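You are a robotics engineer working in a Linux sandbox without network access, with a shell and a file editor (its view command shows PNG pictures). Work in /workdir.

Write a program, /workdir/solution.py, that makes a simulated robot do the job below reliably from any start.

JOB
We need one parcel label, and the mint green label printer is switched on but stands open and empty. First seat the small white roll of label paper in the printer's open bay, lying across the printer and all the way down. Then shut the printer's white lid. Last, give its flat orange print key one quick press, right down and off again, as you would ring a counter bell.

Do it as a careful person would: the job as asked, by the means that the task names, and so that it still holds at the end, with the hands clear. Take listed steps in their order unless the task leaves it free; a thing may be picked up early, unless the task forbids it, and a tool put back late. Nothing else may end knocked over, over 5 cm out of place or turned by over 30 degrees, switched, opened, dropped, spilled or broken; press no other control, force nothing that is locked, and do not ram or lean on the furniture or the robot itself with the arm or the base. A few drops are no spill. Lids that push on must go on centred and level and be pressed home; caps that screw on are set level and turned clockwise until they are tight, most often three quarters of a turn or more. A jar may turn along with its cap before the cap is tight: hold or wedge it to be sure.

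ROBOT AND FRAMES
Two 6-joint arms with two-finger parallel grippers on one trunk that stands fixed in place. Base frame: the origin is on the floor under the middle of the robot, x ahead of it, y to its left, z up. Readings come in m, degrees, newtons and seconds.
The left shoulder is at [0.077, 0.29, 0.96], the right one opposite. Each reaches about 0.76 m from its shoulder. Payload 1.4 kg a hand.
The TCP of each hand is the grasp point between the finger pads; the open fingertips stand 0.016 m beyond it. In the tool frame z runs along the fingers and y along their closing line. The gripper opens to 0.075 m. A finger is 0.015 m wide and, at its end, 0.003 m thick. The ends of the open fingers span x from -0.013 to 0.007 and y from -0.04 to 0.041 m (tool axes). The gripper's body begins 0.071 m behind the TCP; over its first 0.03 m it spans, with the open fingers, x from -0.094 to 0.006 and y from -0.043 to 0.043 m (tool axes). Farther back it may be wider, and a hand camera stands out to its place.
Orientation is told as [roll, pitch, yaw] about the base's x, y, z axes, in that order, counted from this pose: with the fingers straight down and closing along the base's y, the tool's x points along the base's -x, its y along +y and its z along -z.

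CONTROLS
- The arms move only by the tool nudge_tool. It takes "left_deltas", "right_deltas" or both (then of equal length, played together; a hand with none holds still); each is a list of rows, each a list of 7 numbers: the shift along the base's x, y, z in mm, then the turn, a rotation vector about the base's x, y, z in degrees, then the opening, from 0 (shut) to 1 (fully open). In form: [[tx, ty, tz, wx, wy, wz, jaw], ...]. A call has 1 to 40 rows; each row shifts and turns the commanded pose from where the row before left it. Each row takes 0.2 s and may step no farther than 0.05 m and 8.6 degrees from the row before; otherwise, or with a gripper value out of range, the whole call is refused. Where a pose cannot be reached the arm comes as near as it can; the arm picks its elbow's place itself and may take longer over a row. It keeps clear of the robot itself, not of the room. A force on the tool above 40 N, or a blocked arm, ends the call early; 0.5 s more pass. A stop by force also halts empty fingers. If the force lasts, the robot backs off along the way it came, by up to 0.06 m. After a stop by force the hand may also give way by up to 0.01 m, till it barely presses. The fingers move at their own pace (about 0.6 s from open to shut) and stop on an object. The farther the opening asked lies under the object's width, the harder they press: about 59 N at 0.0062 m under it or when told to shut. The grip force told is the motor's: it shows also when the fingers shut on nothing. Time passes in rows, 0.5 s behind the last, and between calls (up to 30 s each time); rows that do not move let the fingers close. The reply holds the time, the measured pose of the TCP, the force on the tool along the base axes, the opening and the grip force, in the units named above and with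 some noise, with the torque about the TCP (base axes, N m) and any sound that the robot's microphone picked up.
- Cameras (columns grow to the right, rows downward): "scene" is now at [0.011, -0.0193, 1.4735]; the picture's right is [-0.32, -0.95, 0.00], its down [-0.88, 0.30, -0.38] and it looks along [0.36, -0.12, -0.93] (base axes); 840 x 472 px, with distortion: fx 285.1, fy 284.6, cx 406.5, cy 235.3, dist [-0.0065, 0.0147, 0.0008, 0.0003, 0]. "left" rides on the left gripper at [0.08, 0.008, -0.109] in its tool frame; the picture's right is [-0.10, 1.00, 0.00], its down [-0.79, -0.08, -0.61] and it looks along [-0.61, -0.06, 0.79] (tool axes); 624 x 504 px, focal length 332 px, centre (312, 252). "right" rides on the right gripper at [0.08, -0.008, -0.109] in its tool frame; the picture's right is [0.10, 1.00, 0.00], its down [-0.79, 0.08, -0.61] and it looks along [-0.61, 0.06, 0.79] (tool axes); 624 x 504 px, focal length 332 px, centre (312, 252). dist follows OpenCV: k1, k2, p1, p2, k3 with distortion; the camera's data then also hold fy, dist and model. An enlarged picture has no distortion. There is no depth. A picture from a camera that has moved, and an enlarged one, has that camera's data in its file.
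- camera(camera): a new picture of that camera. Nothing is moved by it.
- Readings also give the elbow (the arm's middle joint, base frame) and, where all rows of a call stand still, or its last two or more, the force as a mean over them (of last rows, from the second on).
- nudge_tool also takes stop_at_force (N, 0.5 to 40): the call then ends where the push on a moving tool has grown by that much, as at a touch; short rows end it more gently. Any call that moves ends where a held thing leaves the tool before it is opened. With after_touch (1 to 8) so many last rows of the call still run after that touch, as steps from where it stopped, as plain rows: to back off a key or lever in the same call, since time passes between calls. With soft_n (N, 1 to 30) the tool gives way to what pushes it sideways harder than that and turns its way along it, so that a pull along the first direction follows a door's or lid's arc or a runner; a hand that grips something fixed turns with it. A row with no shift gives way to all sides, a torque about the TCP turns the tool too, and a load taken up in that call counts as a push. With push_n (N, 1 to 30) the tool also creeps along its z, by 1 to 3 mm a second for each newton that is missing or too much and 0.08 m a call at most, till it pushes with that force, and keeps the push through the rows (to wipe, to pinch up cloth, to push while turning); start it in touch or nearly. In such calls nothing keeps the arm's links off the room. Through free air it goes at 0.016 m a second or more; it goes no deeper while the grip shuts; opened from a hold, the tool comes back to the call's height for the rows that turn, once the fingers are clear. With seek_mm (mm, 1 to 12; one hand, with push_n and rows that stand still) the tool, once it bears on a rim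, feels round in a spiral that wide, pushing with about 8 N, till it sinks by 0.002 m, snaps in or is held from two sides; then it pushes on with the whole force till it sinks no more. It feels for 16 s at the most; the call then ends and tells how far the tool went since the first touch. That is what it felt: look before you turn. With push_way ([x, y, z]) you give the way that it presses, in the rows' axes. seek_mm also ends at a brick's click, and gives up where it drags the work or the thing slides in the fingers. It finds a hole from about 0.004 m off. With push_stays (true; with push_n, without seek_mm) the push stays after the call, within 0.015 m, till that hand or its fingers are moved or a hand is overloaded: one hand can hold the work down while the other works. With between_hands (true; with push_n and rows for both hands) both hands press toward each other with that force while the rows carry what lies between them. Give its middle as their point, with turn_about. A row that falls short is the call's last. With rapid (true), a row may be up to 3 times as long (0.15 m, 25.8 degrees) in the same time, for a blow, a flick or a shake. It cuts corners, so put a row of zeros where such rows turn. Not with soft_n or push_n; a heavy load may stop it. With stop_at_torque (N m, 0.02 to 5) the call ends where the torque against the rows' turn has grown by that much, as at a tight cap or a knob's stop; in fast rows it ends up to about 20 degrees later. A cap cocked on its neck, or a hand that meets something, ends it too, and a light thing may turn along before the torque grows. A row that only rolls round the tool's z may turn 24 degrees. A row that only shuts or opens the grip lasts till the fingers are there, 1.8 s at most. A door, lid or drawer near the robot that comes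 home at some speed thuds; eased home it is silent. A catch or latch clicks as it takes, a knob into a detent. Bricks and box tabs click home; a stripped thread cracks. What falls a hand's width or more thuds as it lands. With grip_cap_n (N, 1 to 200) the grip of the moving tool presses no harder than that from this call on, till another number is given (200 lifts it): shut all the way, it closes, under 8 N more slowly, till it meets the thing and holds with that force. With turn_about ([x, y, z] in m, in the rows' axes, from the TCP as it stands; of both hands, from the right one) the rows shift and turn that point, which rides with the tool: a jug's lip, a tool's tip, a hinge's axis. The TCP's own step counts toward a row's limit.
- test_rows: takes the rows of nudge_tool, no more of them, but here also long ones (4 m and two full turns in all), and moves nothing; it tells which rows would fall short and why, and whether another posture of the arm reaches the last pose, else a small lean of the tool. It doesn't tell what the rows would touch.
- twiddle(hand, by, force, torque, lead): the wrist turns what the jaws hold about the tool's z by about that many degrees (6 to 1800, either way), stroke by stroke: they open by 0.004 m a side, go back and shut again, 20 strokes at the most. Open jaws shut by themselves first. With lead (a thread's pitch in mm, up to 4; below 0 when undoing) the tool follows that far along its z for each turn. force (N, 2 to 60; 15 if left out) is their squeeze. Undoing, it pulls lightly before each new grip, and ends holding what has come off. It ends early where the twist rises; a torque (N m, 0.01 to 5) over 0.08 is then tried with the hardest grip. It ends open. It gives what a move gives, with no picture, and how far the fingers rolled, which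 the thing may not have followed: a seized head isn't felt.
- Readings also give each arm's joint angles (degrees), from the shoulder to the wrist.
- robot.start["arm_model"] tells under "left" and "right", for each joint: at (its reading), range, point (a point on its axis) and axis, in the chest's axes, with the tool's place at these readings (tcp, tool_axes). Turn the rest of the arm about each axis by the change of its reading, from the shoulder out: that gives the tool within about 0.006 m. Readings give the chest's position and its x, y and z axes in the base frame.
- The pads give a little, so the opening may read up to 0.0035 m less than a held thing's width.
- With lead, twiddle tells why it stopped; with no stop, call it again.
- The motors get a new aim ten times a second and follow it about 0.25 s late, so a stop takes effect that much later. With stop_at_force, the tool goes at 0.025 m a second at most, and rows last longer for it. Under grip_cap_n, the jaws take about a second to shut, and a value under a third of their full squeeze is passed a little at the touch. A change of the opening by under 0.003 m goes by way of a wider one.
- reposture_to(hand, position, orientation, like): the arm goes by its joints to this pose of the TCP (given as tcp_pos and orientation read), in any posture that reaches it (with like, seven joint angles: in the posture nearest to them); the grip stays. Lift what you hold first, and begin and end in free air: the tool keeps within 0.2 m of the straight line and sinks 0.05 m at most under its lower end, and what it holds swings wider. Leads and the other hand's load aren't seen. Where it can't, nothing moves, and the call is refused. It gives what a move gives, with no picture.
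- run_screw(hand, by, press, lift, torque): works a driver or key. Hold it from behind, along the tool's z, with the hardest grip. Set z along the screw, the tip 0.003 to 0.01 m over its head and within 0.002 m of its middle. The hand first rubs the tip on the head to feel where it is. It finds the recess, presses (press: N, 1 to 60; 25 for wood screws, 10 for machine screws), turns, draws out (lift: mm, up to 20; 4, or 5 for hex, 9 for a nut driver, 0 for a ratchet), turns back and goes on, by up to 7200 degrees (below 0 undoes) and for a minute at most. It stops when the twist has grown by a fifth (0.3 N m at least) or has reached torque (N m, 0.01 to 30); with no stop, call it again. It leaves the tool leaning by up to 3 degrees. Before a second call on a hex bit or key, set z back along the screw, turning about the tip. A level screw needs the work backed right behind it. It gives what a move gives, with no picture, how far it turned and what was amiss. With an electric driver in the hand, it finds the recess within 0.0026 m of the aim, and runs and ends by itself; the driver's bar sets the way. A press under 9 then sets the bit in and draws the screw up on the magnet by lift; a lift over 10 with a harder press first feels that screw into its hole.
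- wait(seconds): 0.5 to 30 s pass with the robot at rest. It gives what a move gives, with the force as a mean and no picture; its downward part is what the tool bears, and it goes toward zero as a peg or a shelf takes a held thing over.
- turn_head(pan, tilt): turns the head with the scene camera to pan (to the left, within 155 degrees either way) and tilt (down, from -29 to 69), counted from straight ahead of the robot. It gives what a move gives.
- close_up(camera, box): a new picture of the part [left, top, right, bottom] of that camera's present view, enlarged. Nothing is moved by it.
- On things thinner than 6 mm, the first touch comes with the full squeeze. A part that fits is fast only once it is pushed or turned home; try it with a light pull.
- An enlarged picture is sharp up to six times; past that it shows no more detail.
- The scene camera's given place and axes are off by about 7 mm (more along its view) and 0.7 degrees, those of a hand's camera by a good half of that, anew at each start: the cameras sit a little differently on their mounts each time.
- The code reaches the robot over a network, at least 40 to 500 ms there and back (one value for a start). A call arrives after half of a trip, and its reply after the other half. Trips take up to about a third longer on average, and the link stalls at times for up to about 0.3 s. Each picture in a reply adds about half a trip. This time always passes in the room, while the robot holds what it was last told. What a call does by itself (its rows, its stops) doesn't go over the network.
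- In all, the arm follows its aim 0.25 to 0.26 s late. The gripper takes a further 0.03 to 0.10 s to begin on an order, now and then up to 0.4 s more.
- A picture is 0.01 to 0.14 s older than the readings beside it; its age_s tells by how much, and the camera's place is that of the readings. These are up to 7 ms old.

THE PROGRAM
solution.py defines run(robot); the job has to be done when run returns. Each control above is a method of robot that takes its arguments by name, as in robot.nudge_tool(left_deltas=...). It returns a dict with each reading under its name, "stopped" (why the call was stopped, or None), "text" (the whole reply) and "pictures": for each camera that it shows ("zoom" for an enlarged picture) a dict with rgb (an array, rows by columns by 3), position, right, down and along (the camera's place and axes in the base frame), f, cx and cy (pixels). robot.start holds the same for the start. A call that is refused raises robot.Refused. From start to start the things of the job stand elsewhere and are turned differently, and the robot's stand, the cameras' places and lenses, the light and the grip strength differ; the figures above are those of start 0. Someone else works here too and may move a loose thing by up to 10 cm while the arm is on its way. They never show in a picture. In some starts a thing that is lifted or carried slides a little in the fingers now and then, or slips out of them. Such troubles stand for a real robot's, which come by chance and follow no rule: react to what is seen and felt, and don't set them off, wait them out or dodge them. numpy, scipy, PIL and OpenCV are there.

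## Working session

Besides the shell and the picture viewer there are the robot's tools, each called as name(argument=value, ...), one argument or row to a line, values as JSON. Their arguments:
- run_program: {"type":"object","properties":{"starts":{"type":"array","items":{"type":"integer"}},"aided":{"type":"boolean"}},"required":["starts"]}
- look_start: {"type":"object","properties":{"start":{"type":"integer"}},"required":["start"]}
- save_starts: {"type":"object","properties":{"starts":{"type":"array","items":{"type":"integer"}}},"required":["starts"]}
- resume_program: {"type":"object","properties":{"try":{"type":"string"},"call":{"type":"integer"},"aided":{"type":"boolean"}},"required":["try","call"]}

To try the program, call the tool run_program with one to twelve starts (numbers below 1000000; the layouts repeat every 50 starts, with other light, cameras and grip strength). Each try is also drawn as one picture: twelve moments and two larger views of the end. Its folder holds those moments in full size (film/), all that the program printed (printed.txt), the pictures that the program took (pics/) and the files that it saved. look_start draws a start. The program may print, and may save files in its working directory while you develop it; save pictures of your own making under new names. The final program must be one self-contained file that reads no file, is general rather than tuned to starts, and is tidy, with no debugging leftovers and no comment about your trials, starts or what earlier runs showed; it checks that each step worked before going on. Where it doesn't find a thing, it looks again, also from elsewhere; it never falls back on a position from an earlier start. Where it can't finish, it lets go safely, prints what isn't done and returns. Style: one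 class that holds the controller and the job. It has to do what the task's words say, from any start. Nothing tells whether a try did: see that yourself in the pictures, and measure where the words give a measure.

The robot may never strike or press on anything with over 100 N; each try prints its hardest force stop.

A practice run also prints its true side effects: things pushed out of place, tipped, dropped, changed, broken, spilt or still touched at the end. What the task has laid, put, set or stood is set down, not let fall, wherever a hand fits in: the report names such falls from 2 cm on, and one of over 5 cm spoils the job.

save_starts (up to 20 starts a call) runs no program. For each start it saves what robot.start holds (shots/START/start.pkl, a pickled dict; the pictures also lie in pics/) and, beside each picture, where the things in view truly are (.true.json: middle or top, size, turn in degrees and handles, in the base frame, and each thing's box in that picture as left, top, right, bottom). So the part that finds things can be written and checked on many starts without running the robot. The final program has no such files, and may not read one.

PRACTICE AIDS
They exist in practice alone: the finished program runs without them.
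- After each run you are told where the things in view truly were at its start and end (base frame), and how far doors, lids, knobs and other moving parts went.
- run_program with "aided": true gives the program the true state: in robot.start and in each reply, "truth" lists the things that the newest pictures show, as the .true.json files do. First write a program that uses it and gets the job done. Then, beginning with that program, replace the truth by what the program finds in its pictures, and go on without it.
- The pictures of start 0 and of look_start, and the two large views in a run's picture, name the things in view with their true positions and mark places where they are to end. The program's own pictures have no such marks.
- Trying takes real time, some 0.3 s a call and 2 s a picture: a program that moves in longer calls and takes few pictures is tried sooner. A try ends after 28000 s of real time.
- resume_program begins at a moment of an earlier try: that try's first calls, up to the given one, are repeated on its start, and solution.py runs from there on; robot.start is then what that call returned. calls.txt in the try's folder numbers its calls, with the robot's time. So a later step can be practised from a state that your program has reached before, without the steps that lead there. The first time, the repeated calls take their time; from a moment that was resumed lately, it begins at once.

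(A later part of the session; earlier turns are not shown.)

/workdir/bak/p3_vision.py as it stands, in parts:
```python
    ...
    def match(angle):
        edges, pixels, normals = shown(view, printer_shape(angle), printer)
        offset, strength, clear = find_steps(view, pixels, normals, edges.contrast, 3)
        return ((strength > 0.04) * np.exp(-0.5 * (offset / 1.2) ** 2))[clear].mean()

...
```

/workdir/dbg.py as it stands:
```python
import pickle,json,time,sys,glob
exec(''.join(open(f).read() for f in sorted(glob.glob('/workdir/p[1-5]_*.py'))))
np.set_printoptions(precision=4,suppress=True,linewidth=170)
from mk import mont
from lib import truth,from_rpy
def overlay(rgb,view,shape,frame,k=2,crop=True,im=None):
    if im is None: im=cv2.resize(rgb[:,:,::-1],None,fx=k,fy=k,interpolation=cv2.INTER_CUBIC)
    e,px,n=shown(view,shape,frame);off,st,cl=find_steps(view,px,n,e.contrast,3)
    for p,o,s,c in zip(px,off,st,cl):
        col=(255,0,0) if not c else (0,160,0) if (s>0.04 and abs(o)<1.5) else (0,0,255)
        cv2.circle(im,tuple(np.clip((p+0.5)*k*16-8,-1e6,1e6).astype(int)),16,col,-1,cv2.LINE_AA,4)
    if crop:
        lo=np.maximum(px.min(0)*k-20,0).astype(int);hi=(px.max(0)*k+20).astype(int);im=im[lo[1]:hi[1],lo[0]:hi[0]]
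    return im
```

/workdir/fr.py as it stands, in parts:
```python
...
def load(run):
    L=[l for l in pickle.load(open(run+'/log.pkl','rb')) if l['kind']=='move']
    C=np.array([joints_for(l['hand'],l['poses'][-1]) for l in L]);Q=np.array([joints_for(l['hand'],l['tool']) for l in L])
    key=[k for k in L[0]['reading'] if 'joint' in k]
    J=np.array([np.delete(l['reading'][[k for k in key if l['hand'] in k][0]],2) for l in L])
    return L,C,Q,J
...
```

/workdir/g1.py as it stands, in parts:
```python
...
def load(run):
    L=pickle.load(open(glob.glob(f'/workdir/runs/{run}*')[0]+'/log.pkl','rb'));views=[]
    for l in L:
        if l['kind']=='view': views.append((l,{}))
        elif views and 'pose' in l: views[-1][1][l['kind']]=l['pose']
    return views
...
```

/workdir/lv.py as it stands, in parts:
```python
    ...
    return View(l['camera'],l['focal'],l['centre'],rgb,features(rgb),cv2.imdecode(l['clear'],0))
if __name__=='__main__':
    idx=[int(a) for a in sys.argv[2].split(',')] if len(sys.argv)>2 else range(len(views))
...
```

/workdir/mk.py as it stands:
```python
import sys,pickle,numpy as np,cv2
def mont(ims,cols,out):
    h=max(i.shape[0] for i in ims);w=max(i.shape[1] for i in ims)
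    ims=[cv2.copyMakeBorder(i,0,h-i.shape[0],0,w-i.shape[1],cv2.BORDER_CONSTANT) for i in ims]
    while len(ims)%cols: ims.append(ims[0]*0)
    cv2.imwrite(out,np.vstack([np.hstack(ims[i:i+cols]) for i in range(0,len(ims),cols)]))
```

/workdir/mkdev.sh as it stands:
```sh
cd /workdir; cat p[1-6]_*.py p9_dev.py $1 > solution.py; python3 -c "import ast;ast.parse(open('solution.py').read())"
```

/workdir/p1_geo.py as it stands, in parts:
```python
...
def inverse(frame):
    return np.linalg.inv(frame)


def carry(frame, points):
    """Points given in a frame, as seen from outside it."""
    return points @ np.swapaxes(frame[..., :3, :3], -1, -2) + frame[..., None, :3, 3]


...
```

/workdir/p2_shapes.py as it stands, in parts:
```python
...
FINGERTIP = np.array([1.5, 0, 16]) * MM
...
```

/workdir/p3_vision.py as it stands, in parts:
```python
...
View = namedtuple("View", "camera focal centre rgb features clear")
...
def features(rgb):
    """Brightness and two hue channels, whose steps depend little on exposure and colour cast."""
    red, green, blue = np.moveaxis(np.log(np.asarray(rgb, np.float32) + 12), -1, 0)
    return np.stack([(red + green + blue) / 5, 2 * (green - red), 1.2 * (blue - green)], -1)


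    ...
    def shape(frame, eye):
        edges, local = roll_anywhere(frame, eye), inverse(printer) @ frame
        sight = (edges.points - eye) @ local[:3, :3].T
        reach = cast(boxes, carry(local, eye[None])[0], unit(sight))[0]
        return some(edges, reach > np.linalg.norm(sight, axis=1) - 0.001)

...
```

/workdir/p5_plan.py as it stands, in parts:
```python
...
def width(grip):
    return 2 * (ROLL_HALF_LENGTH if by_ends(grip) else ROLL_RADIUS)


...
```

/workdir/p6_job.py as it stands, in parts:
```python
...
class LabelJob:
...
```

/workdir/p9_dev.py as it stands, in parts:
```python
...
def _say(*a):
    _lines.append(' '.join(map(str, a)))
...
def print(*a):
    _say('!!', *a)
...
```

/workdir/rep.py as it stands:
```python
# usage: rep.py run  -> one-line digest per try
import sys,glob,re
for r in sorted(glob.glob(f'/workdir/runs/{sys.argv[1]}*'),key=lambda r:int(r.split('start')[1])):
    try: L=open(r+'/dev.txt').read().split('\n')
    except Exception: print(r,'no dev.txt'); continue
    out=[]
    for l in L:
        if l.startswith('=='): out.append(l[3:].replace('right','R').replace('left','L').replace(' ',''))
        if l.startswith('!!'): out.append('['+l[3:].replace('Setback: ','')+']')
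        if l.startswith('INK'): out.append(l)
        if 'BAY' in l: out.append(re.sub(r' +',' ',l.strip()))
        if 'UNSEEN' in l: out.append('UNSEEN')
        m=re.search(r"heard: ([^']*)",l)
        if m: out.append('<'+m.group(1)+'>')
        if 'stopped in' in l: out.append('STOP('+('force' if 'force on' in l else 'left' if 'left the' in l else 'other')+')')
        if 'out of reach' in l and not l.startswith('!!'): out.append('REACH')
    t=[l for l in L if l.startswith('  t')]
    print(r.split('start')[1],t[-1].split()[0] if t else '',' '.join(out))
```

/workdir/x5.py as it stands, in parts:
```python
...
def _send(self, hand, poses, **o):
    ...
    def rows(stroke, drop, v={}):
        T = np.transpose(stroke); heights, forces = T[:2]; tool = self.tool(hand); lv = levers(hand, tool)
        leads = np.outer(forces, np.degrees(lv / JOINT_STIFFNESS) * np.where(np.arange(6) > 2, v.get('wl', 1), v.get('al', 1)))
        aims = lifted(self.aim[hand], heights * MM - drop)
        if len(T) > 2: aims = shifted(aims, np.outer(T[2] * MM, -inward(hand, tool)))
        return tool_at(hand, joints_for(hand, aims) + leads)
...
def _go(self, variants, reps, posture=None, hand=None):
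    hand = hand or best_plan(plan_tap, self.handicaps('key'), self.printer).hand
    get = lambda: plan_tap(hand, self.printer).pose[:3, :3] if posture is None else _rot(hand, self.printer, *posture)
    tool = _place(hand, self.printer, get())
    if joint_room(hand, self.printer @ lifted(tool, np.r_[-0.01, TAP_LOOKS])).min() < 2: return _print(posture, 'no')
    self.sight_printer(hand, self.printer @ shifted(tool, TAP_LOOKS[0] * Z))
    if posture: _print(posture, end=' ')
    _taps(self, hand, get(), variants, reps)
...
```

```bash
cd /workdir; for n in 040 041 042 043 044 045 046 047; do r=$(ls -d runs/${n}_* | head -1); echo "#### $n $(ls -d runs/${n}_* | sed 's/.*start//' | tr '\n' ' ')"; sed -n '/^def _experiment/,$p' $r/solution.py | grep -v "^def _go\|^LabelJob" | head -9 | cut -c1-200; cat runs/${n}_*/printed.txt | cut -c1-150 | head -5; done 2>&1 | head -120
```

```text
#### 040 111 
-2 1  5.3:0z1.9F3/0 6.7:0z4.0F2/0 5.9:0z3.2F2/0
-2 2  5.3:1z-2.0F1/0 8.4:1z-2.2F3/0 6.6:1z-2.0F2/0
-2 3  5.9:1z-3.3F3/0 4.7:1z-3.5F4/0 4.3:1z-3.2F5/0
-2 4  2.0:1z-4.7F6/0 6.0:1z-4.6F6/0 2.7:1z-4.7F7/0 6.3:1z-4.1F7/0 7.8:1z-5.0F8/0 7.1:1z-4.4F7/0
-2 6  7.6:2 6.1:1 7.8:1 7.4:1 6.2:1 6.2:1
#### 041 102 105 111 116 
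def _experiment(self):
    _both(self, {
     'V0': dict(rows=V0),
     'vert': dict(rows=V0, mode='vert'),
     'weak': dict(rows=[(-.5,0),(-2,1),(-2.5,2),(-2.5,3),(5,0),(25,0)]),
     'open': dict(rows=V0, open=0.006),
    }, 15)
l lean 26 xz 0.34 yz 0.27 e 60 mm/N 6.8 V0 ............... vert 33SS44433S2324S weak ............... open ....2..........
r lean 38 xz 0.21 yz -0.57 e 72 mm/N 10.1 V0 2....2......... vert S444S4SSS4SSSS4 weak ..........22... open ...............
l lean 49 xz 0.22 yz 0.72 e 57 mm/N 11.5 V0 ........2.22.2. vert 44444S444444444 weak 22322222.2..... open ...3.2...2.....
r lean 31 xz 0.15 yz 0.49 e 81 mm/N 8.2 V0 ..........0SSSS vert 3S4..S4420SSSSS weak ...2..2..0SSSSS open ....2.....SSSSS
l lean 35 xz 0.16 yz 0.55 e 69 mm/N 8.5 V0 2.........2.... vert 44322SSSS4SSSSS weak ....2.......... open ...............
#### 042 102 105 111 
def _experiment(self):
    _both(self, {
     'V0': dict(rows=V0),
     'along': dict(rows=V0, along=True),
     'drag': dict(rows=V0, drag=[0,1,4,7,10,4,4]),
     'push': dict(rows=V0, drag=[0,-.5,-2,-3.5,-5,-2,-2]),
    }, 15)
l lean 26 xz 0.34 yz 0.27 e 61 mm/N 6.7 V0 ........2...... along .22............ drag ............... push ..2.....2......
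r lean 37 xz 0.22 yz -0.57 e 55 mm/N 10.3 V0 .2.......S..... along 2..2.....2222.. drag 32..2.22..22... push ...3..2S2......
l lean 49 xz 0.22 yz 0.72 e 50 mm/N 12.1 V0 .....2.2.222.2. along .....22...2..2. drag .22.....S22..2. push 2.2.2......2...
r lean 30 xz 0.15 yz 0.48 e 53 mm/N 8.8 V0 ..........2.... along 2..2........222 drag 2S.2....2...2.. push ..2............
l lean 35 xz 0.15 yz 0.55 e 55 mm/N 9.1 V0 ............... along .......22...... drag ......2.2...... push ........2...2..
#### 043 102 105 
def _experiment(self):
    _both(self, {
     'slow': dict(rows=[(-.5,0),(-1.5,0),(-2.5,0),(-3,.3),(-3,.7),(-3,1.2),(-3,2),(-3,3),(-3,4.5),(5,0),(25,0)]),
     'deep0': dict(rows=[(-1,0),(-3.5,0),(-6,0),(-6,2.5),(-6,5),(5,0),(25,0)]),
     'cut2': dict(rows=V0, cut=2),
     'cut3': dict(rows=V0, cut=3),
     'cut4': dict(rows=V0, cut=4),
     'V0': dict(rows=V0),
    }, 24, which=-1)
r lean 37 xz 0.22 yz -0.57 e 55 mm/N 10.5 slow .........22............. deep0 ...2.....2..2....22..... cut2 ...0.2.0....0...0....+.2. cut3 ......+....
l lean 48 xz 0.22 yz 0.72 e 50 mm/N 12.1 slow ................2....2.. deep0 ...........2......2...22 cut2 .........00.0....0.22000 cut3 .+....+.+....
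#### 044 108 116 
def _experiment(self):
    _scan(self, [(-12,0,0),(0,0,0),(10,0,0),(20,0,0),(32,0,0),(20,0,85),(8,0,85)], {
     'cut4': dict(rows=V0, cut=4),
     'V0': dict(rows=V0),
    }, 12)
(-12, 0, 0) no
(0, 0, 0) no
(10, 0, 0) no
(20, 0, 0) no
(32, 0, 0) r lean 34 xz -0.55 yz 0.03 e 45 mm/N 6.6 cut4 .....2...2.. V0 .........2..
#### 045 102 105 
def _experiment(self):
    _both(self, {
     'F1': dict(rows=[(-8,0),(15,0),(30,0)], pre=0),
     'F2': dict(rows=[(-14,0),(20,0),(35,0)], pre=0),
     'F3': dict(rows=[(-2,2),(10,-2),(25,0)], pre=0),
     'F4': dict(rows=[(-1,0),(-2,3),(10,-2),(25,0)]),
     'G1': dict(rows=V0[:4] + [(8,-3),(25,-1),(30,0)]),
     'G2': dict(rows=V0[:4] + [(-2.5,2),(1,0),(6,0),(14,0),(25,0)]),
    }, 24, which=-1)
r lean 37 xz 0.22 yz -0.57 e 55 mm/N 10.4 F1 0000..00.0..0........0.. F2 ..2..2........S..S.2...2 F3 ..2.22.22.22...224.S.2.2 F4 ...S2.........2...S..
l lean 49 xz 0.22 yz 0.72 e 49 mm/N 12.2 F1 00002.0..000000......... F2 ...0......0............. F3 2.2...2.......32....2..2 F4 S..222.22.2...2.......
#### 046 102 105 111 
def _experiment(self):
    _split(self, {
     'L0': V0[:4],
     'L1': [(-.5,0),(-3,0),(-5,0),(-5,2.5),(-5,5)],
     'L2': [(-1,0),(-4,.2),(-4,.2),(-4,.2),(-4,2.5),(-4,5)],
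     'L3': [(-.5,0),(-2,0),(-3,.2),(-3,.5),(-3,.8),(-3,1.2),(-3,1.6),(-3,2.2),(-3,3),(-3,5)],
    }, {
     'R0': V0[4:],
     'R1': [(8,-3),(25,-1)],
r lean 37 xz 0.22 yz -0.57 e 54 mm/N 10.5
L0 40:2S22 L1 40:22S2222222222 L2 40:232222222S222 L3 40:2222 R0 38: R1 40: R2 40:111111 R3r 39:
l lean 48 xz 0.22 yz 0.72 e 50 mm/N 12.1
L0 40:2 L1 40:222 L2 40:222222 L3 40:22222 R0 40:111 R1 40: R2 40:112 R3r 40:1
r lean 31 xz 0.15 yz -0.5 e 49 mm/N 8.9
#### 047 105 111 
def _experiment(self):
    _scan(self, [(40,0,0),(50,0,0),(62,0,0),(30,13,90),(30,-13,90),(44,13,90),(44,-13,90),(40,-9,45),(40,9,45)], {'V1': dict(rows=V1)}, 30)
(40, 0, 0) r lean 39 xz -0.63 yz 0.02 e 41 lev [618 384 132   0   0] V1 30:2222222222
(50, 0, 0) r lean 48 xz -0.75 yz 0.03 e 68 lev [615 411 167  -1   0] V1 30:22222222
(62, 0, 0) r lean 60 xz -0.87 yz 0.04 e 85 lev [618 430 205   3   0] V1 30:000000000000000000000000000000
(30, 13, 90) r lean 30 xz -0.21 yz -0.46 e 42 lev [615 382 130  -3  23] V1 30:222
(30, -13, 90) no
```

```bash
cd /workdir; cat xg.py - > x5.py <<'EOF'
import itertools as _it
def _sweep(shape, lo, hi, n=20, **o):
    c = _it.count()
    def fn(self, hand, h, rows, v):
        d = lo + (hi - lo) * (next(c) // 2) / (n - 1)
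        _send(self, hand, rows(shape(d), h, v), **o); k = self.reading['text'].count('click')
        return '_' if k == 1 else k
    return dict(fn=fn, off=0)
def _experiment(self):
    _go(self, {
      'A': _sweep(lambda d: [(-d, 0), (48 - d, 0), (48, 0)], 9, 28),
      'B': _sweep(lambda d: [(-d, 0), (100 - d, 0), (100 - d, 0)], 12, 36, rapid=True),
      'C': _sweep(lambda d: [(24, 0), (24, 0), (-d, 0), (48 - d, 0), (48, 0)], 5, 24),
      'D': _sweep(lambda d: [(-8, 0), (-d, 0), (48 - d, -3), (48, -1)], 2, 16),
    }, 40)
EOF
sh mkdev.sh x5.py
```

```text
(no output)
```

run_program(
  starts=[33,122],
  aided=true,
)

```text
start 33: the program ran to its end; ended at 916 s after 766 calls; force stops 15, the hardest at 40 N; side effects: none; picture: runs/058_start33/film.png
truly, at the start (base frame, m): thermal label roll middle [0.45, -0.079, 0.766], turned 74.0 degrees; printer roll bay top [0.697, -0.01, 0.762], turned -71.0 degrees; printer roll lid middle [0.747, 0.008, 0.846], turned to 105.0 degrees (shut 0.0, open 105.0); print key middle [0.634, -0.061, 0.813], slid to -0.0 (shut 0.0, open 0.002); printer power switch middle [0.635, -0.019, 0.813], slid to 0.012 (shut 0.0, open 0.012); label printer middle [0.642, -0.029, 0.779], turned -71.0 degrees
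truly, at the end (base frame, m): thermal label roll middle [0.45, -0.079, 0.766], turned 74.0 degrees; printer roll bay top [0.698, -0.009, 0.762], turned -70.0 degrees; printer roll lid middle [0.7, -0.008, 0.802], turned to -0.0 degrees (shut 0.0, open 105.0); print key middle [0.635, -0.061, 0.814], slid to -0.0 (shut 0.0, open 0.002); printer power switch middle [0.636, -0.018, 0.813], slid to 0.012 (shut 0.0, open 0.012); label printer middle [0.643, -0.028, 0.779], turned -70.0 degrees; cardboard offcut middle [0.93, -0.06, 0.752], turned -60.0 degrees; block eraser middle [0.97, 0.01, 0.759], turned -70.0 degrees; night sticker pack middle [0.863, -0.385, 0.771], turned -135.0 degrees; tulip sticker pack middle [0.866, -0.392, 0.776], turned -135.0 degrees; rosebud sticker pack middle [0.865, -0.397, 0.777], turned -135.0 degrees; checked sticker pack middle [0.856, -0.41, 0.777], turned -135.0 degrees; posy sticker pack middle [0.868, -0.404, 0.778], turned -135.0 degrees; index card middle [0.74, 0.34, 0.751], turned -87.0 degrees; mint-edged sticker pack middle [0.886, -0.402, 0.778], turned -135.0 degrees; autumn sticker pack middle [0.904, -0.394, 0.781], turned -135.0 degrees
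truly, parts that move: printer roll lid turns from 0 (shut) to 105 (open) degrees: 105 at the start, -0 to 105 on the way, -0 at the end; print key slides from 0 (shut) to 2 (open) mm: -0 at the start, -0 to 1.2 on the way, -0 at the end; printer power switch slides from 0 (shut) to 12 (open) mm: 12 at the start, 12 to 12 on the way, 12 at the end; wax warmer switch slides from 0 (shut) to 12 (open) mm: 0 at the start, 0 to 0 on the way, 0 at the end
r lean 31 xz 0.12 yz 0.5 e 56 lev [603 388 138  48 -22] n40 A:0______0____22S_S2_2_S__22222222222__22S B:_0_0__________2_2SSS2S222S3222323232S32S C:00000000000000000_00__0___2_0_SSS_2_____ D:_22__000__02_2_2_222222_22S_322023202202

start 122: the program ran to its end; ended at 923 s after 727 calls; force stops 18, the hardest at 40 N; side effects: none; picture: runs/058_start122/film.png
truly, at the start (base frame, m): thermal label roll middle [0.545, -0.282, 0.766], turned 159.0 degrees; printer roll bay top [0.559, -0.033, 0.762], turned 140.0 degrees; printer roll lid middle [0.525, -0.073, 0.846], turned to 105.0 degrees (shut 0.0, open 105.0); print key middle [0.586, 0.044, 0.813], slid to -0.0 (shut 0.0, open 0.002); printer power switch middle [0.607, 0.007, 0.813], slid to 0.012 (shut 0.0, open 0.012); label printer middle [0.596, 0.012, 0.779], turned 140.0 degrees
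truly, at the end (base frame, m): thermal label roll middle [0.545, -0.282, 0.766], turned 159.0 degrees; printer roll bay top [0.559, -0.033, 0.762], turned 140.0 degrees; printer roll lid middle [0.558, -0.034, 0.802], turned to -0.0 degrees (shut 0.0, open 105.0); print key middle [0.587, 0.043, 0.814], slid to -0.0 (shut 0.0, open 0.002); printer power switch middle [0.608, 0.006, 0.813], slid to 0.012 (shut 0.0, open 0.012); label printer middle [0.597, 0.011, 0.779], turned 140.0 degrees; index card middle [0.69, 0.29, 0.751], turned -87.0 degrees; index card middle [0.81, 0.29, 0.751], turned -90.0 degrees; cardboard offcut middle [0.88, -0.11, 0.752], turned -60.0 degrees; block eraser middle [0.92, -0.04, 0.759], turned -70.0 degrees; wax warmer switch middle [0.99, 0.096, 0.783], slid to 0.0 (shut 0.0, open 0.012); sealing wax cup middle [1.0, -0.034, 0.759], turned -90.0 degrees
truly, parts that move: printer roll lid turns from 0 (shut) to 105 (open) degrees: 105 at the start, -0 to 105 on the way, -0 at the end; print key slides from 0 (shut) to 2 (open) mm: -0 at the start, -0 to 1.5 on the way, -0 at the end; printer power switch slides from 0 (shut) to 12 (open) mm: 12 at the start, 12 to 12 on the way, 12 at the end; wax warmer switch slides from 0 (shut) to 12 (open) mm: 0 at the start, 0 to 0 on the way, 0 at the end
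l lean 28 xz 0.3 yz -0.36 e 50 lev [557 334  83  98 -14] n40 A:_S_______S______S_SS________2___22S2__22 B:0_________S_S________S_SS22S_2__SS22S222 C:00000000000002__0S_002_0_S__22S222_2_222 D:2__2__02__2______22_22_222_22_2222223202
```

```bash
cd /workdir; cat p[1-6]_*.py > solution.py
```

```text
(no output)
```

```bash
cd /workdir; cat > xd.py <<'EOF'
import os as _os
_rows0 = LabelJob.rows
_rng = np.random.default_rng(int.from_bytes(_os.urandom(4), 'little'))
_D = [_rng.uniform(0.03, 0.17)]
def _rows(self, hand, poses):
    out = []
    for p in poses:
        if _D and hand == self.holder and any(l.startswith('== seat') for l in _lines):
            at = (inverse(self.printer) @ p @ self.grip)[:3, 3]
            if np.linalg.norm(at[:2]) < _D[0]:
                _D.clear(); self.opening[hand] = width(self.grip) + 0.012; _say('!! DROP', (at * 1e3).round())
        out += _rows0(self, hand, [p])
    return out
LabelJob.rows = _rows
EOF
sh mkdev.sh xd.py
```

```text
(no output)
```

run_program(
  starts=[3,4,6,7,8,9,12,19,29,36],
  aided=true,
)

```text
start 3: the program ran to its end; ended at 1114 s after 640 calls; force stops 0; side effects: label roll was dropped, not set down; picture: runs/059_start3/film.png
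truly, at the start (base frame, m): thermal label roll middle [0.598, -0.131, 0.766], turned 145.0 degrees; printer roll bay top [0.53, 0.095, 0.762], turned 26.0 degrees; printer roll lid middle [0.507, 0.143, 0.846], turned to 105.0 degrees (shut 0.0, open 105.0); print key middle [0.589, 0.037, 0.813], slid to -0.0 (shut 0.0, open 0.002); printer power switch middle [0.546, 0.034, 0.813], slid to 0.012 (shut 0.0, open 0.012); label printer middle [0.556, 0.042, 0.779], turned 26.0 degrees
truly, at the end (base frame, m): thermal label roll middle [0.611, -0.007, 0.771], turned 33.0 degrees; printer roll bay top [0.53, 0.095, 0.762], turned 26.0 degrees; printer roll lid middle [0.507, 0.143, 0.846], turned to 105.0 degrees (shut 0.0, open 105.0); print key middle [0.589, 0.037, 0.814], slid to -0.0 (shut 0.0, open 0.002)
truly, parts that move: printer roll lid turns from 0 (shut) to 105 (open) degrees: 105 at the start, 105 to 105 on the way, 105 at the end; print key slides from 0 (shut) to 2 (open) mm: -0 at the start, -0 to -0 on the way, -0 at the end; printer power switch slides from 0 (shut) to 12 (open) mm: 12 at the start, 12 to 12 on the way, 12 at the end

start 4: the program ran to its end; ended at 150 s after 75 calls; force stops 0; side effects: none; picture: runs/059_start4/film.png
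truly, at the start (base frame, m): thermal label roll middle [0.408, -0.094, 0.766], turned 9.0 degrees; printer roll lid middle [0.393, 0.169, 0.846], turned to 105.0 degrees (shut 0.0, open 105.0); print key middle [0.525, 0.158, 0.813], slid to -0.0 (shut 0.0, open 0.002); printer power switch middle [0.499, 0.124, 0.813], slid to 0.012 (shut 0.0, open 0.012); label printer middle [0.499, 0.136, 0.779], turned 73.0 degrees
truly, at the end (base frame, m): printer roll bay top [0.444, 0.153, 0.762], turned 73.0 degrees; printer roll lid middle [0.442, 0.154, 0.802], turned to -0.0 degrees (shut 0.0, open 105.0); print key middle [0.525, 0.158, 0.814], slid to -0.0 (shut 0.0, open 0.002); printer power switch middle [0.499, 0.124, 0.813], slid to 0.012 (shut 0.0, open 0.012); label printer middle [0.499, 0.136, 0.779], turned 73.0 degrees
truly, parts that move: printer roll lid turns from 0 (shut) to 105 (open) degrees: 105 at the start, -0 to 105 on the way, -0 at the end; print key slides from 0 (shut) to 2 (open) mm: -0 at the start, -0 to -0 on the way, -0 at the end; printer power switch slides from 0 (shut) to 12 (open) mm: 12 at the start, 12 to 12 on the way, 12 at the end

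start 6: the program ran to its end; ended at 169 s after 101 calls; force stops 0; side effects: none; picture: runs/059_start6/film.png
truly, at the start (base frame, m): thermal label roll middle [0.38, -0.166, 0.766], turned 90.0 degrees; printer roll bay top [0.525, 0.128, 0.762], turned 11.0 degrees; printer roll lid middle [0.515, 0.18, 0.846], turned to 105.0 degrees (shut 0.0, open 105.0); print key middle [0.567, 0.058, 0.813], slid to -0.0 (shut 0.0, open 0.002); printer power switch middle [0.525, 0.065, 0.813], slid to 0.012 (shut 0.0, open 0.012); label printer middle [0.536, 0.071, 0.779], turned 11.0 degrees; index card middle [0.69, 0.29, 0.751], turned -87.0 degrees
truly, at the end (base frame, m): printer roll bay top [0.525, 0.128, 0.762], turned 11.0 degrees; printer roll lid middle [0.525, 0.129, 0.802], turned to -0.0 degrees (shut 0.0, open 105.0); print key middle [0.567, 0.058, 0.814], slid to -0.0 (shut 0.0, open 0.002)
truly, parts that move: printer roll lid turns from 0 (shut) to 105 (open) degrees: 105 at the start, -0 to 105 on the way, -0 at the end; print key slides from 0 (shut) to 2 (open) mm: -0 at the start, -0 to -0 on the way, -0 at the end; printer power switch slides from 0 (shut) to 12 (open) mm: 12 at the start, 12 to 12 on the way, 12 at the end

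start 7: the program ran to its end; ended at 860 s after 462 calls; force stops 0; side effects: none; picture: runs/059_start7/film.png
truly, at the start (base frame, m): thermal label roll middle [0.482, -0.315, 0.766], turned -159.0 degrees; printer roll bay top [0.499, 0.018, 0.762], turned 34.0 degrees; printer roll lid middle [0.47, 0.063, 0.846], turned to 105.0 degrees (shut 0.0, open 105.0); print key middle [0.565, -0.03, 0.813], slid to -0.0 (shut 0.0, open 0.002); printer power switch middle [0.524, -0.04, 0.813], slid to 0.012 (shut 0.0, open 0.012); label printer middle [0.532, -0.03, 0.779], turned 34.0 degrees
truly, at the end (base frame, m): thermal label roll middle [0.495, 0.027, 0.787], turned -102.0 degrees; printer roll bay top [0.499, 0.018, 0.762], turned 34.0 degrees; printer roll lid middle [0.47, 0.063, 0.846], turned to 105.0 degrees (shut 0.0, open 105.0); print key middle [0.565, -0.03, 0.814], slid to -0.0 (shut 0.0, open 0.002)
truly, parts that move: printer roll lid turns from 0 (shut) to 105 (open) degrees: 105 at the start, 105 to 105 on the way, 105 at the end; print key slides from 0 (shut) to 2 (open) mm: -0 at the start, -0 to -0 on the way, -0 at the end; printer power switch slides from 0 (shut) to 12 (open) mm: 12 at the start, 12 to 12 on the way, 12 at the end

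start 8: the program ran to its end; ended at 134 s after 76 calls; force stops 0; side effects: none; picture: runs/059_start8/film.png
truly, at the start (base frame, m): thermal label roll middle [0.358, -0.039, 0.766], turned -33.0 degrees; printer roll bay top [0.459, 0.142, 0.762], turned -141.0 degrees; printer roll lid middle [0.492, 0.101, 0.846], turned to 105.0 degrees (shut 0.0, open 105.0); print key middle [0.389, 0.185, 0.813], slid to -0.0 (shut 0.0, open 0.002); printer power switch middle [0.43, 0.198, 0.813], slid to 0.012 (shut 0.0, open 0.012); label printer middle [0.422, 0.188, 0.779], turned -141.0 degrees; index card middle [0.64, 0.39, 0.751], turned -87.0 degrees
truly, at the end (base frame, m): thermal label roll middle [0.46, 0.141, 0.778], turned 39.0 degrees; printer roll bay top [0.459, 0.142, 0.762], turned -141.0 degrees; printer roll lid middle [0.46, 0.141, 0.802], turned to -0.0 degrees (shut 0.0, open 105.0); print key middle [0.389, 0.185, 0.814], slid to -0.0 (shut 0.0, open 0.002); printer power switch middle [0.43, 0.198, 0.813], slid to 0.012 (shut 0.0, open 0.012); label printer middle [0.423, 0.188, 0.779], turned -141.0 degrees
truly, parts that move: printer roll lid turns from 0 (shut) to 105 (open) degrees: 105 at the start, -0 to 105 on the way, -0 at the end; print key slides from 0 (shut) to 2 (open) mm: -0 at the start, -0 to -0 on the way, -0 at the end; printer power switch slides from 0 (shut) to 12 (open) mm: 12 at the start, 12 to 12 on the way, 12 at the end

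start 9: the program ran to its end; ended at 1023 s after 580 calls; force stops 0; side effects: none; picture: runs/059_start9/film.png
truly, at the start (base frame, m): thermal label roll middle [0.486, -0.279, 0.766], turned 141.0 degrees; printer roll lid middle [0.721, 0.023, 0.846], turned to 105.0 degrees (shut 0.0, open 105.0); print key middle [0.598, -0.028, 0.813], slid to -0.0 (shut 0.0, open 0.002); printer power switch middle [0.605, 0.014, 0.813], slid to 0.012 (shut 0.0, open 0.012); label printer middle [0.611, 0.003, 0.779], turned -80.0 degrees
truly, at the end (base frame, m): thermal label roll middle [0.605, 0.003, 0.833], turned 98.0 degrees; printer roll lid middle [0.721, 0.023, 0.846], turned to 105.0 degrees (shut 0.0, open 105.0); print key middle [0.598, -0.028, 0.814], slid to -0.0 (shut 0.0, open 0.002)
truly, parts that move: printer roll lid turns from 0 (shut) to 105 (open) degrees: 105 at the start, 105 to 105 on the way, 105 at the end; print key slides from 0 (shut) to 2 (open) mm: -0 at the start, -0 to -0 on the way, -0 at the end; printer power switch slides from 0 (shut) to 12 (open) mm: 12 at the start, 11.9 to 12 on the way, 11.9 at the end; wax warmer switch slides from 0 (shut) to 12 (open) mm: 0 at the start, 0 to 0 on the way, 0 at the end

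start 12: the program ran to its end; ended at 152 s after 76 calls; force stops 0; side effects: none; picture: runs/059_start12/film.png
truly, at the start (base frame, m): thermal label roll middle [0.523, -0.33, 0.766], turned 10.0 degrees; printer roll bay top [0.478, -0.09, 0.762], turned -158.0 degrees; printer roll lid middle [0.498, -0.139, 0.846], turned to 105.0 degrees (shut 0.0, open 105.0); print key middle [0.423, -0.029, 0.813], slid to -0.0 (shut 0.0, open 0.002); printer power switch middle [0.466, -0.028, 0.813], slid to 0.012 (shut 0.0, open 0.012); label printer middle [0.456, -0.036, 0.779], turned -158.0 degrees
truly, at the end (base frame, m): printer roll bay top [0.478, -0.09, 0.762], turned -158.0 degrees; printer roll lid middle [0.479, -0.091, 0.802], turned to -0.0 degrees (shut 0.0, open 105.0); print key middle [0.423, -0.029, 0.814], slid to -0.0 (shut 0.0, open 0.002)
truly, parts that move: printer roll lid turns from 0 (shut) to 105 (open) degrees: 105 at the start, -0 to 105 on the way, -0 at the end; print key slides from 0 (shut) to 2 (open) mm: -0 at the start, -0 to -0 on the way, -0 at the end; printer power switch slides from 0 (shut) to 12 (open) mm: 12 at the start, 12 to 12 on the way, 12 at the end

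start 19: the program ran to its end; ended at 129 s after 75 calls; force stops 0; side effects: none; picture: runs/059_start19/film.png
truly, at the start (base frame, m): thermal label roll middle [0.44, -0.199, 0.766], turned -105.0 degrees; printer roll bay top [0.462, 0.102, 0.762], turned 51.0 degrees; printer roll lid middle [0.421, 0.135, 0.846], turned to 105.0 degrees (shut 0.0, open 105.0); print key middle [0.54, 0.076, 0.813], slid to -0.0 (shut 0.0, open 0.002); printer power switch middle [0.503, 0.054, 0.813], slid to 0.012 (shut 0.0, open 0.012); label printer middle [0.508, 0.065, 0.779], turned 51.0 degrees
truly, at the end (base frame, m): printer roll bay top [0.462, 0.102, 0.762], turned 51.0 degrees; printer roll lid middle [0.461, 0.103, 0.802], turned to -0.0 degrees (shut 0.0, open 105.0); print key middle [0.54, 0.076, 0.814], slid to -0.0 (shut 0.0, open 0.002)
truly, parts that move: printer roll lid turns from 0 (shut) to 105 (open) degrees: 105 at the start, -0 to 105 on the way, -0 at the end; print key slides from 0 (shut) to 2 (open) mm: -0 at the start, -0 to -0 on the way, -0 at the end; printer power switch slides from 0 (shut) to 12 (open) mm: 12 at the start, 12 to 12 on the way, 12 at the end; wax warmer switch slides from 0 (shut) to 12 (open) mm: 0 at the start, 0 to 0 on the way, 0 at the end

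start 29: the program ran to its end; ended at 900 s after 584 calls; force stops 0; side effects: none; picture: runs/059_start29/film.png
truly, at the start (base frame, m): thermal label roll middle [0.619, -0.164, 0.766], turned 180.0 degrees; printer roll bay top [0.459, 0.027, 0.762], turned 59.0 degrees; printer roll lid middle [0.413, 0.055, 0.846], turned to 105.0 degrees (shut 0.0, open 105.0); print key middle [0.539, 0.012, 0.813], slid to -0.0 (shut 0.0, open 0.002); printer power switch middle [0.506, -0.015, 0.813], slid to 0.012 (shut 0.0, open 0.012); label printer middle [0.509, -0.003, 0.779], turned 59.0 degrees
truly, at the end (base frame, m): thermal label roll middle [0.439, 0.038, 0.795], turned -122.0 degrees; printer roll bay top [0.459, 0.027, 0.762], turned 59.0 degrees; printer roll lid middle [0.413, 0.055, 0.846], turned to 105.0 degrees (shut 0.0, open 105.0); print key middle [0.539, 0.012, 0.814], slid to -0.0 (shut 0.0, open 0.002)
truly, parts that move: printer roll lid turns from 0 (shut) to 105 (open) degrees: 105 at the start, 105 to 105 on the way, 105 at the end; print key slides from 0 (shut) to 2 (open) mm: -0 at the start, -0 to -0 on the way, -0 at the end; printer power switch slides from 0 (shut) to 12 (open) mm: 12 at the start, 12 to 12 on the way, 12 at the end

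start 36: the program ran to its end; ended at 151 s after 88 calls; force stops 0; side effects: none; picture: runs/059_start36/film.png
truly, at the start (base frame, m): thermal label roll middle [0.443, -0.025, 0.766], turned 56.0 degrees; printer roll bay top [0.519, 0.243, 0.762], turned -5.0 degrees; printer roll lid middle [0.523, 0.296, 0.846], turned to 105.0 degrees (shut 0.0, open 105.0); print key middle [0.54, 0.164, 0.813], slid to -0.0 (shut 0.0, open 0.002); printer power switch middle [0.502, 0.182, 0.813], slid to 0.012 (shut 0.0, open 0.012); label printer middle [0.514, 0.184, 0.779], turned -5.0 degrees
truly, at the end (base frame, m): printer roll lid middle [0.519, 0.244, 0.802], turned to -0.0 degrees (shut 0.0, open 105.0); print key middle [0.54, 0.164, 0.814], slid to -0.0 (shut 0.0, open 0.002); printer power switch middle [0.502, 0.182, 0.813], slid to 0.012 (shut 0.0, open 0.012); label printer middle [0.514, 0.184, 0.779], turned -5.0 degrees
truly, parts that move: printer roll lid turns from 0 (shut) to 105 (open) degrees: 105 at the start, -0 to 105 on the way, -0 at the end; print key slides from 0 (shut) to 2 (open) mm: -0 at the start, -0 to -0 on the way, -0 at the end; printer power switch slides from 0 (shut) to 12 (open) mm: 12 at the start, 12 to 12 on the way, 12 at the end
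```

```bash
cd /workdir; cat p[1-6]_*.py > solution.py; python3 rep.py 059 | cut -c1-420
```

```text
3 t1096.8 pickR35 seatR [DROP [102. -30. 122.]] [the roll is not between the fingers.] peer_at peer_at peer_at peer_at [the roll is not to be seen.] peer_at peer_at peer_at peer_at [the roll is not to be seen.] peer_at peer_at peer_at peer_at [the roll is not to be seen.] peer_at peer_at peer_at peer_at [the roll is not to be seen.] peer_at peer_at peer_at peer_at [the roll is not to be seen.] peer_at peer_at peer_at
4 t149.8 pickL20 seatL [DROP [ 12. -77. 115.]] [the roll is not between the fingers.] pickL0 seatL BAY [ 0.7 -0.3 28.7] [-0.3 0.6] True true [ 0. 0. 28.] shut_lid <click> tap_key <click> INK True
6 t169.3 pickL30 seatL [DROP [ 98. -61. 117.]] <thud> [the roll is not between the fingers.] pickRends lay_downL15 pickL15 seatL BAY [-2.2 0.4 28.4] [ 0.4 -0.1] True true [-2. 0.4 28. ] shut_lid <click> tap_key <click> INK None peer_at INK True
7 t845.2 pickR25 [the roll is not where it was.] pickR20 seatR [DROP [  6. -23.  96.]] [the roll is not between the fingers.] peer_at peer_at peer_at peer_at [the roll is not to be seen.] peer_at BAY [-6.5 -0.4 31. ] [38.6 -2.9] False true [-9.7 1.7 37. ] pickR30 [the roll does not lie as it seemed to.] peer_at peer_at peer_at peer_at [the roll is not to be seen.] peer_at peer_at peer_at peer_at [the roll is not to b
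8 t133.8 pickL5 seatL [DROP [ -8. 102. 142.]] <thud> [the roll is not between the fingers.] pickL20 seatL BAY [-1.9 -1.5 27.2] [-0.3 -0.3] True true [-1.4 -0.1 28. ] shut_lid <click> tap_key <click> INK True
9 t1012.6 pickRends seatR [DROP [ 40.   6. 143.]] [the printer is not where it was.] peer_at peer_at peer_at peer_at [the roll is not to be seen.] peer_at peer_at peer_at peer_at [the roll is not to be seen.] peer_at peer_at peer_at peer_at [the roll is not to be seen.] peer_at peer_at peer_at peer_at [the roll is not to be seen.] peer_at peer_at peer_at peer_at [the roll is not to be seen.] peer_at peer_at peer_at p
12 t151.6 pickR5 seatR [DROP [-33.  -6. 196.]] <thud> [the roll is not between the fingers.] pickR25 seatR BAY [-0.9 -0.8 28.8] [ 0.1 -0.2] True true [ 0.6 -1.3 28. ] shut_lid <click> tap_key <click> INK True
19 t129.3 pickR30 seatR [DROP [111. -96. 107.]] <thud> [the roll is not between the fingers.] pickL5 seatL BAY [-0.9 0.1 27. ] [-0.4 -2.4] True true [ 0.1 1.4 28. ] shut_lid <click> tap_key <click> INK True
29 t882.6 pickR30 [the roll is not where it was.] pickR20 seatR [DROP [  3. -24. 173.]] [the roll is not between the fingers.] peer_at peer_at peer_at [the printer is not where it was.] peer_at peer_at peer_at peer_at [the roll is not to be seen.] peer_at peer_at peer_at peer_at [the roll is not to be seen.] peer_at peer_at peer_at peer_at [the roll is not to be seen.] peer_at peer_at peer_at peer_at [the roll is not
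36 t151.2 pickL5 [the roll is not where it was.] pickL0 seatL [DROP [ 75.  -2. 119.]] [the roll is not between the fingers.] pickL10 seatL BAY [ 1.1 2.3 28.3] [ 0.4 -0.1] True true [ 1.8 2.2 28. ] shut_lid <click> tap_key <click> INK True
```

```bash
cd /workdir; cat > k6.py <<'EOF'
from dbg import *
for r in sorted(glob.glob('runs/0[2-5]*')):
    if r[5:8] in('059',): continue
    try: L=pickle.load(open(r+'/log.pkl','rb'))
    except Exception: continue
    pr=None;t0=None
    for l in L:
        if l['kind'] in('printer','head printer'): pr=l['pose']
        if l['kind']=='move':
            if l['opts'].get('grip_cap_n'): t0=l['reading']['time_s']
            if 'left the tool' in l['reading']['text'] and pr is not None:
                print(r[5:],(carry(inverse(pr)@l['tool'],FINGERTIP[None])[0]*1e3).round(),'after',round(l['reading']['time_s']-(t0 or 0),1))
EOF
python3 k6.py; python3 - <<'EOF'
import re
for s in (3,7,9,29):
    L=open(f'/workdir/runs/059_start{s}/dev.txt').read().split('\n')
    i=[k for k,l in enumerate(L) if 'DROP' in l][0]
    print(s,[ (re.match(r'view (\d+) (\w+)',l).groups()) for l in L[i:] if l.startswith('view')][:9])
EOF
```

```text
024_start4 [  15. -321.   39.] after 2.4
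028_start9 [247. 346. 205.] after 107.6
028_start9 [ 26. -12. 141.] after 5.5
031_start29 [227. -75.  56.] after 2.6
031_start29 [227. -74.  56.] after 3.6
031_start38 [  -9. -208.   87.] after 4.7
032_start87 [-126.  260.   58.] after 2.5
032_start87 [-128.  249.   49.] after 2.5
034_start52 [-116.  -89.  207.] after 5.9
036_start51 [-181.  -24.   69.] after 7.5
036_start65 [-176.   -5.  145.] after 5.2
036_start67 [237. -69.  70.] after 2.7
037_start110 [  95. -159.   76.] after 4.4
055_start122 [-192.   37.   31.] after 11.2
055_start124 [ 99.  87. 116.] after 4.5
055_start125 [-112. -101.  210.] after 4.6
055_start126 [286. -38.  84.] after 7.3
056_start151 [-188.  -10.   43.] after 6.5
3 [('6', 'right'), ('7', 'head'), ('8', 'zoom'), ('9', 'zoom'), ('10', 'zoom'), ('11', 'zoom'), ('12', 'zoom'), ('13', 'left'), ('14', 'left')]
7 [('12', 'right'), ('13', 'head'), ('14', 'zoom'), ('15', 'zoom'), ('16', 'zoom'), ('17', 'right'), ('18', 'left'), ('19', 'left'), ('20', 'right')]
9 [('6', 'right'), ('7', 'head'), ('8', 'zoom'), ('9', 'zoom'), ('10', 'zoom'), ('11', 'left'), ('12', 'right'), ('13', 'left'), ('14', 'right')]
29 [('10', 'right'), ('11', 'head'), ('12', 'zoom'), ('13', 'zoom'), ('14', 'zoom'), ('15', 'zoom'), ('16', 'right'), ('17', 'right'), ('18', 'left')]
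```

```bash
cd /workdir; cat > k7.py <<'EOF'
import sys; sys.argv=['','059_start3']
from dbg import *
def load(run):
    L=pickle.load(open(glob.glob(f'/workdir/runs/{run}')[0]+'/log.pkl','rb')); views=[]
    for l in L:
        if l['kind']=='view': views.append(l); l['fit']=l['printer']
        elif l['kind'] in('printer','head printer') and views: views[-1]['fit']=l['pose']
    return views
def getview(l):
    rgb=cv2.imdecode(l['rgb'],1).astype(np.float32)
    return View(l['camera'],l['focal'],l['centre'],rgb,features(rgb),cv2.imdecode(l['clear'],0))
if __name__=='__main__':
    ims=[]
    for s,idx in ((3,(8,13)),(7,(14,17)),(9,(8,11)),(29,(12,16))):
        V=load(f'059_start{s}')
        for i in idx:
            im=getview(V[i]).rgb.astype(np.uint8)[:,:,::-1].copy(); im=cv2.resize(im,(480,int(480*im.shape[0]/im.shape[1])))
            cv2.putText(im,f'{s}:{i}',(5,20),0,0.7,(0,255,255),2); ims.append(im)
    mont(ims[::2]+ims[1::2],4,'/workdir/v/k7.png')
EOF
python3 k7.py
```

```text
(no output)
```

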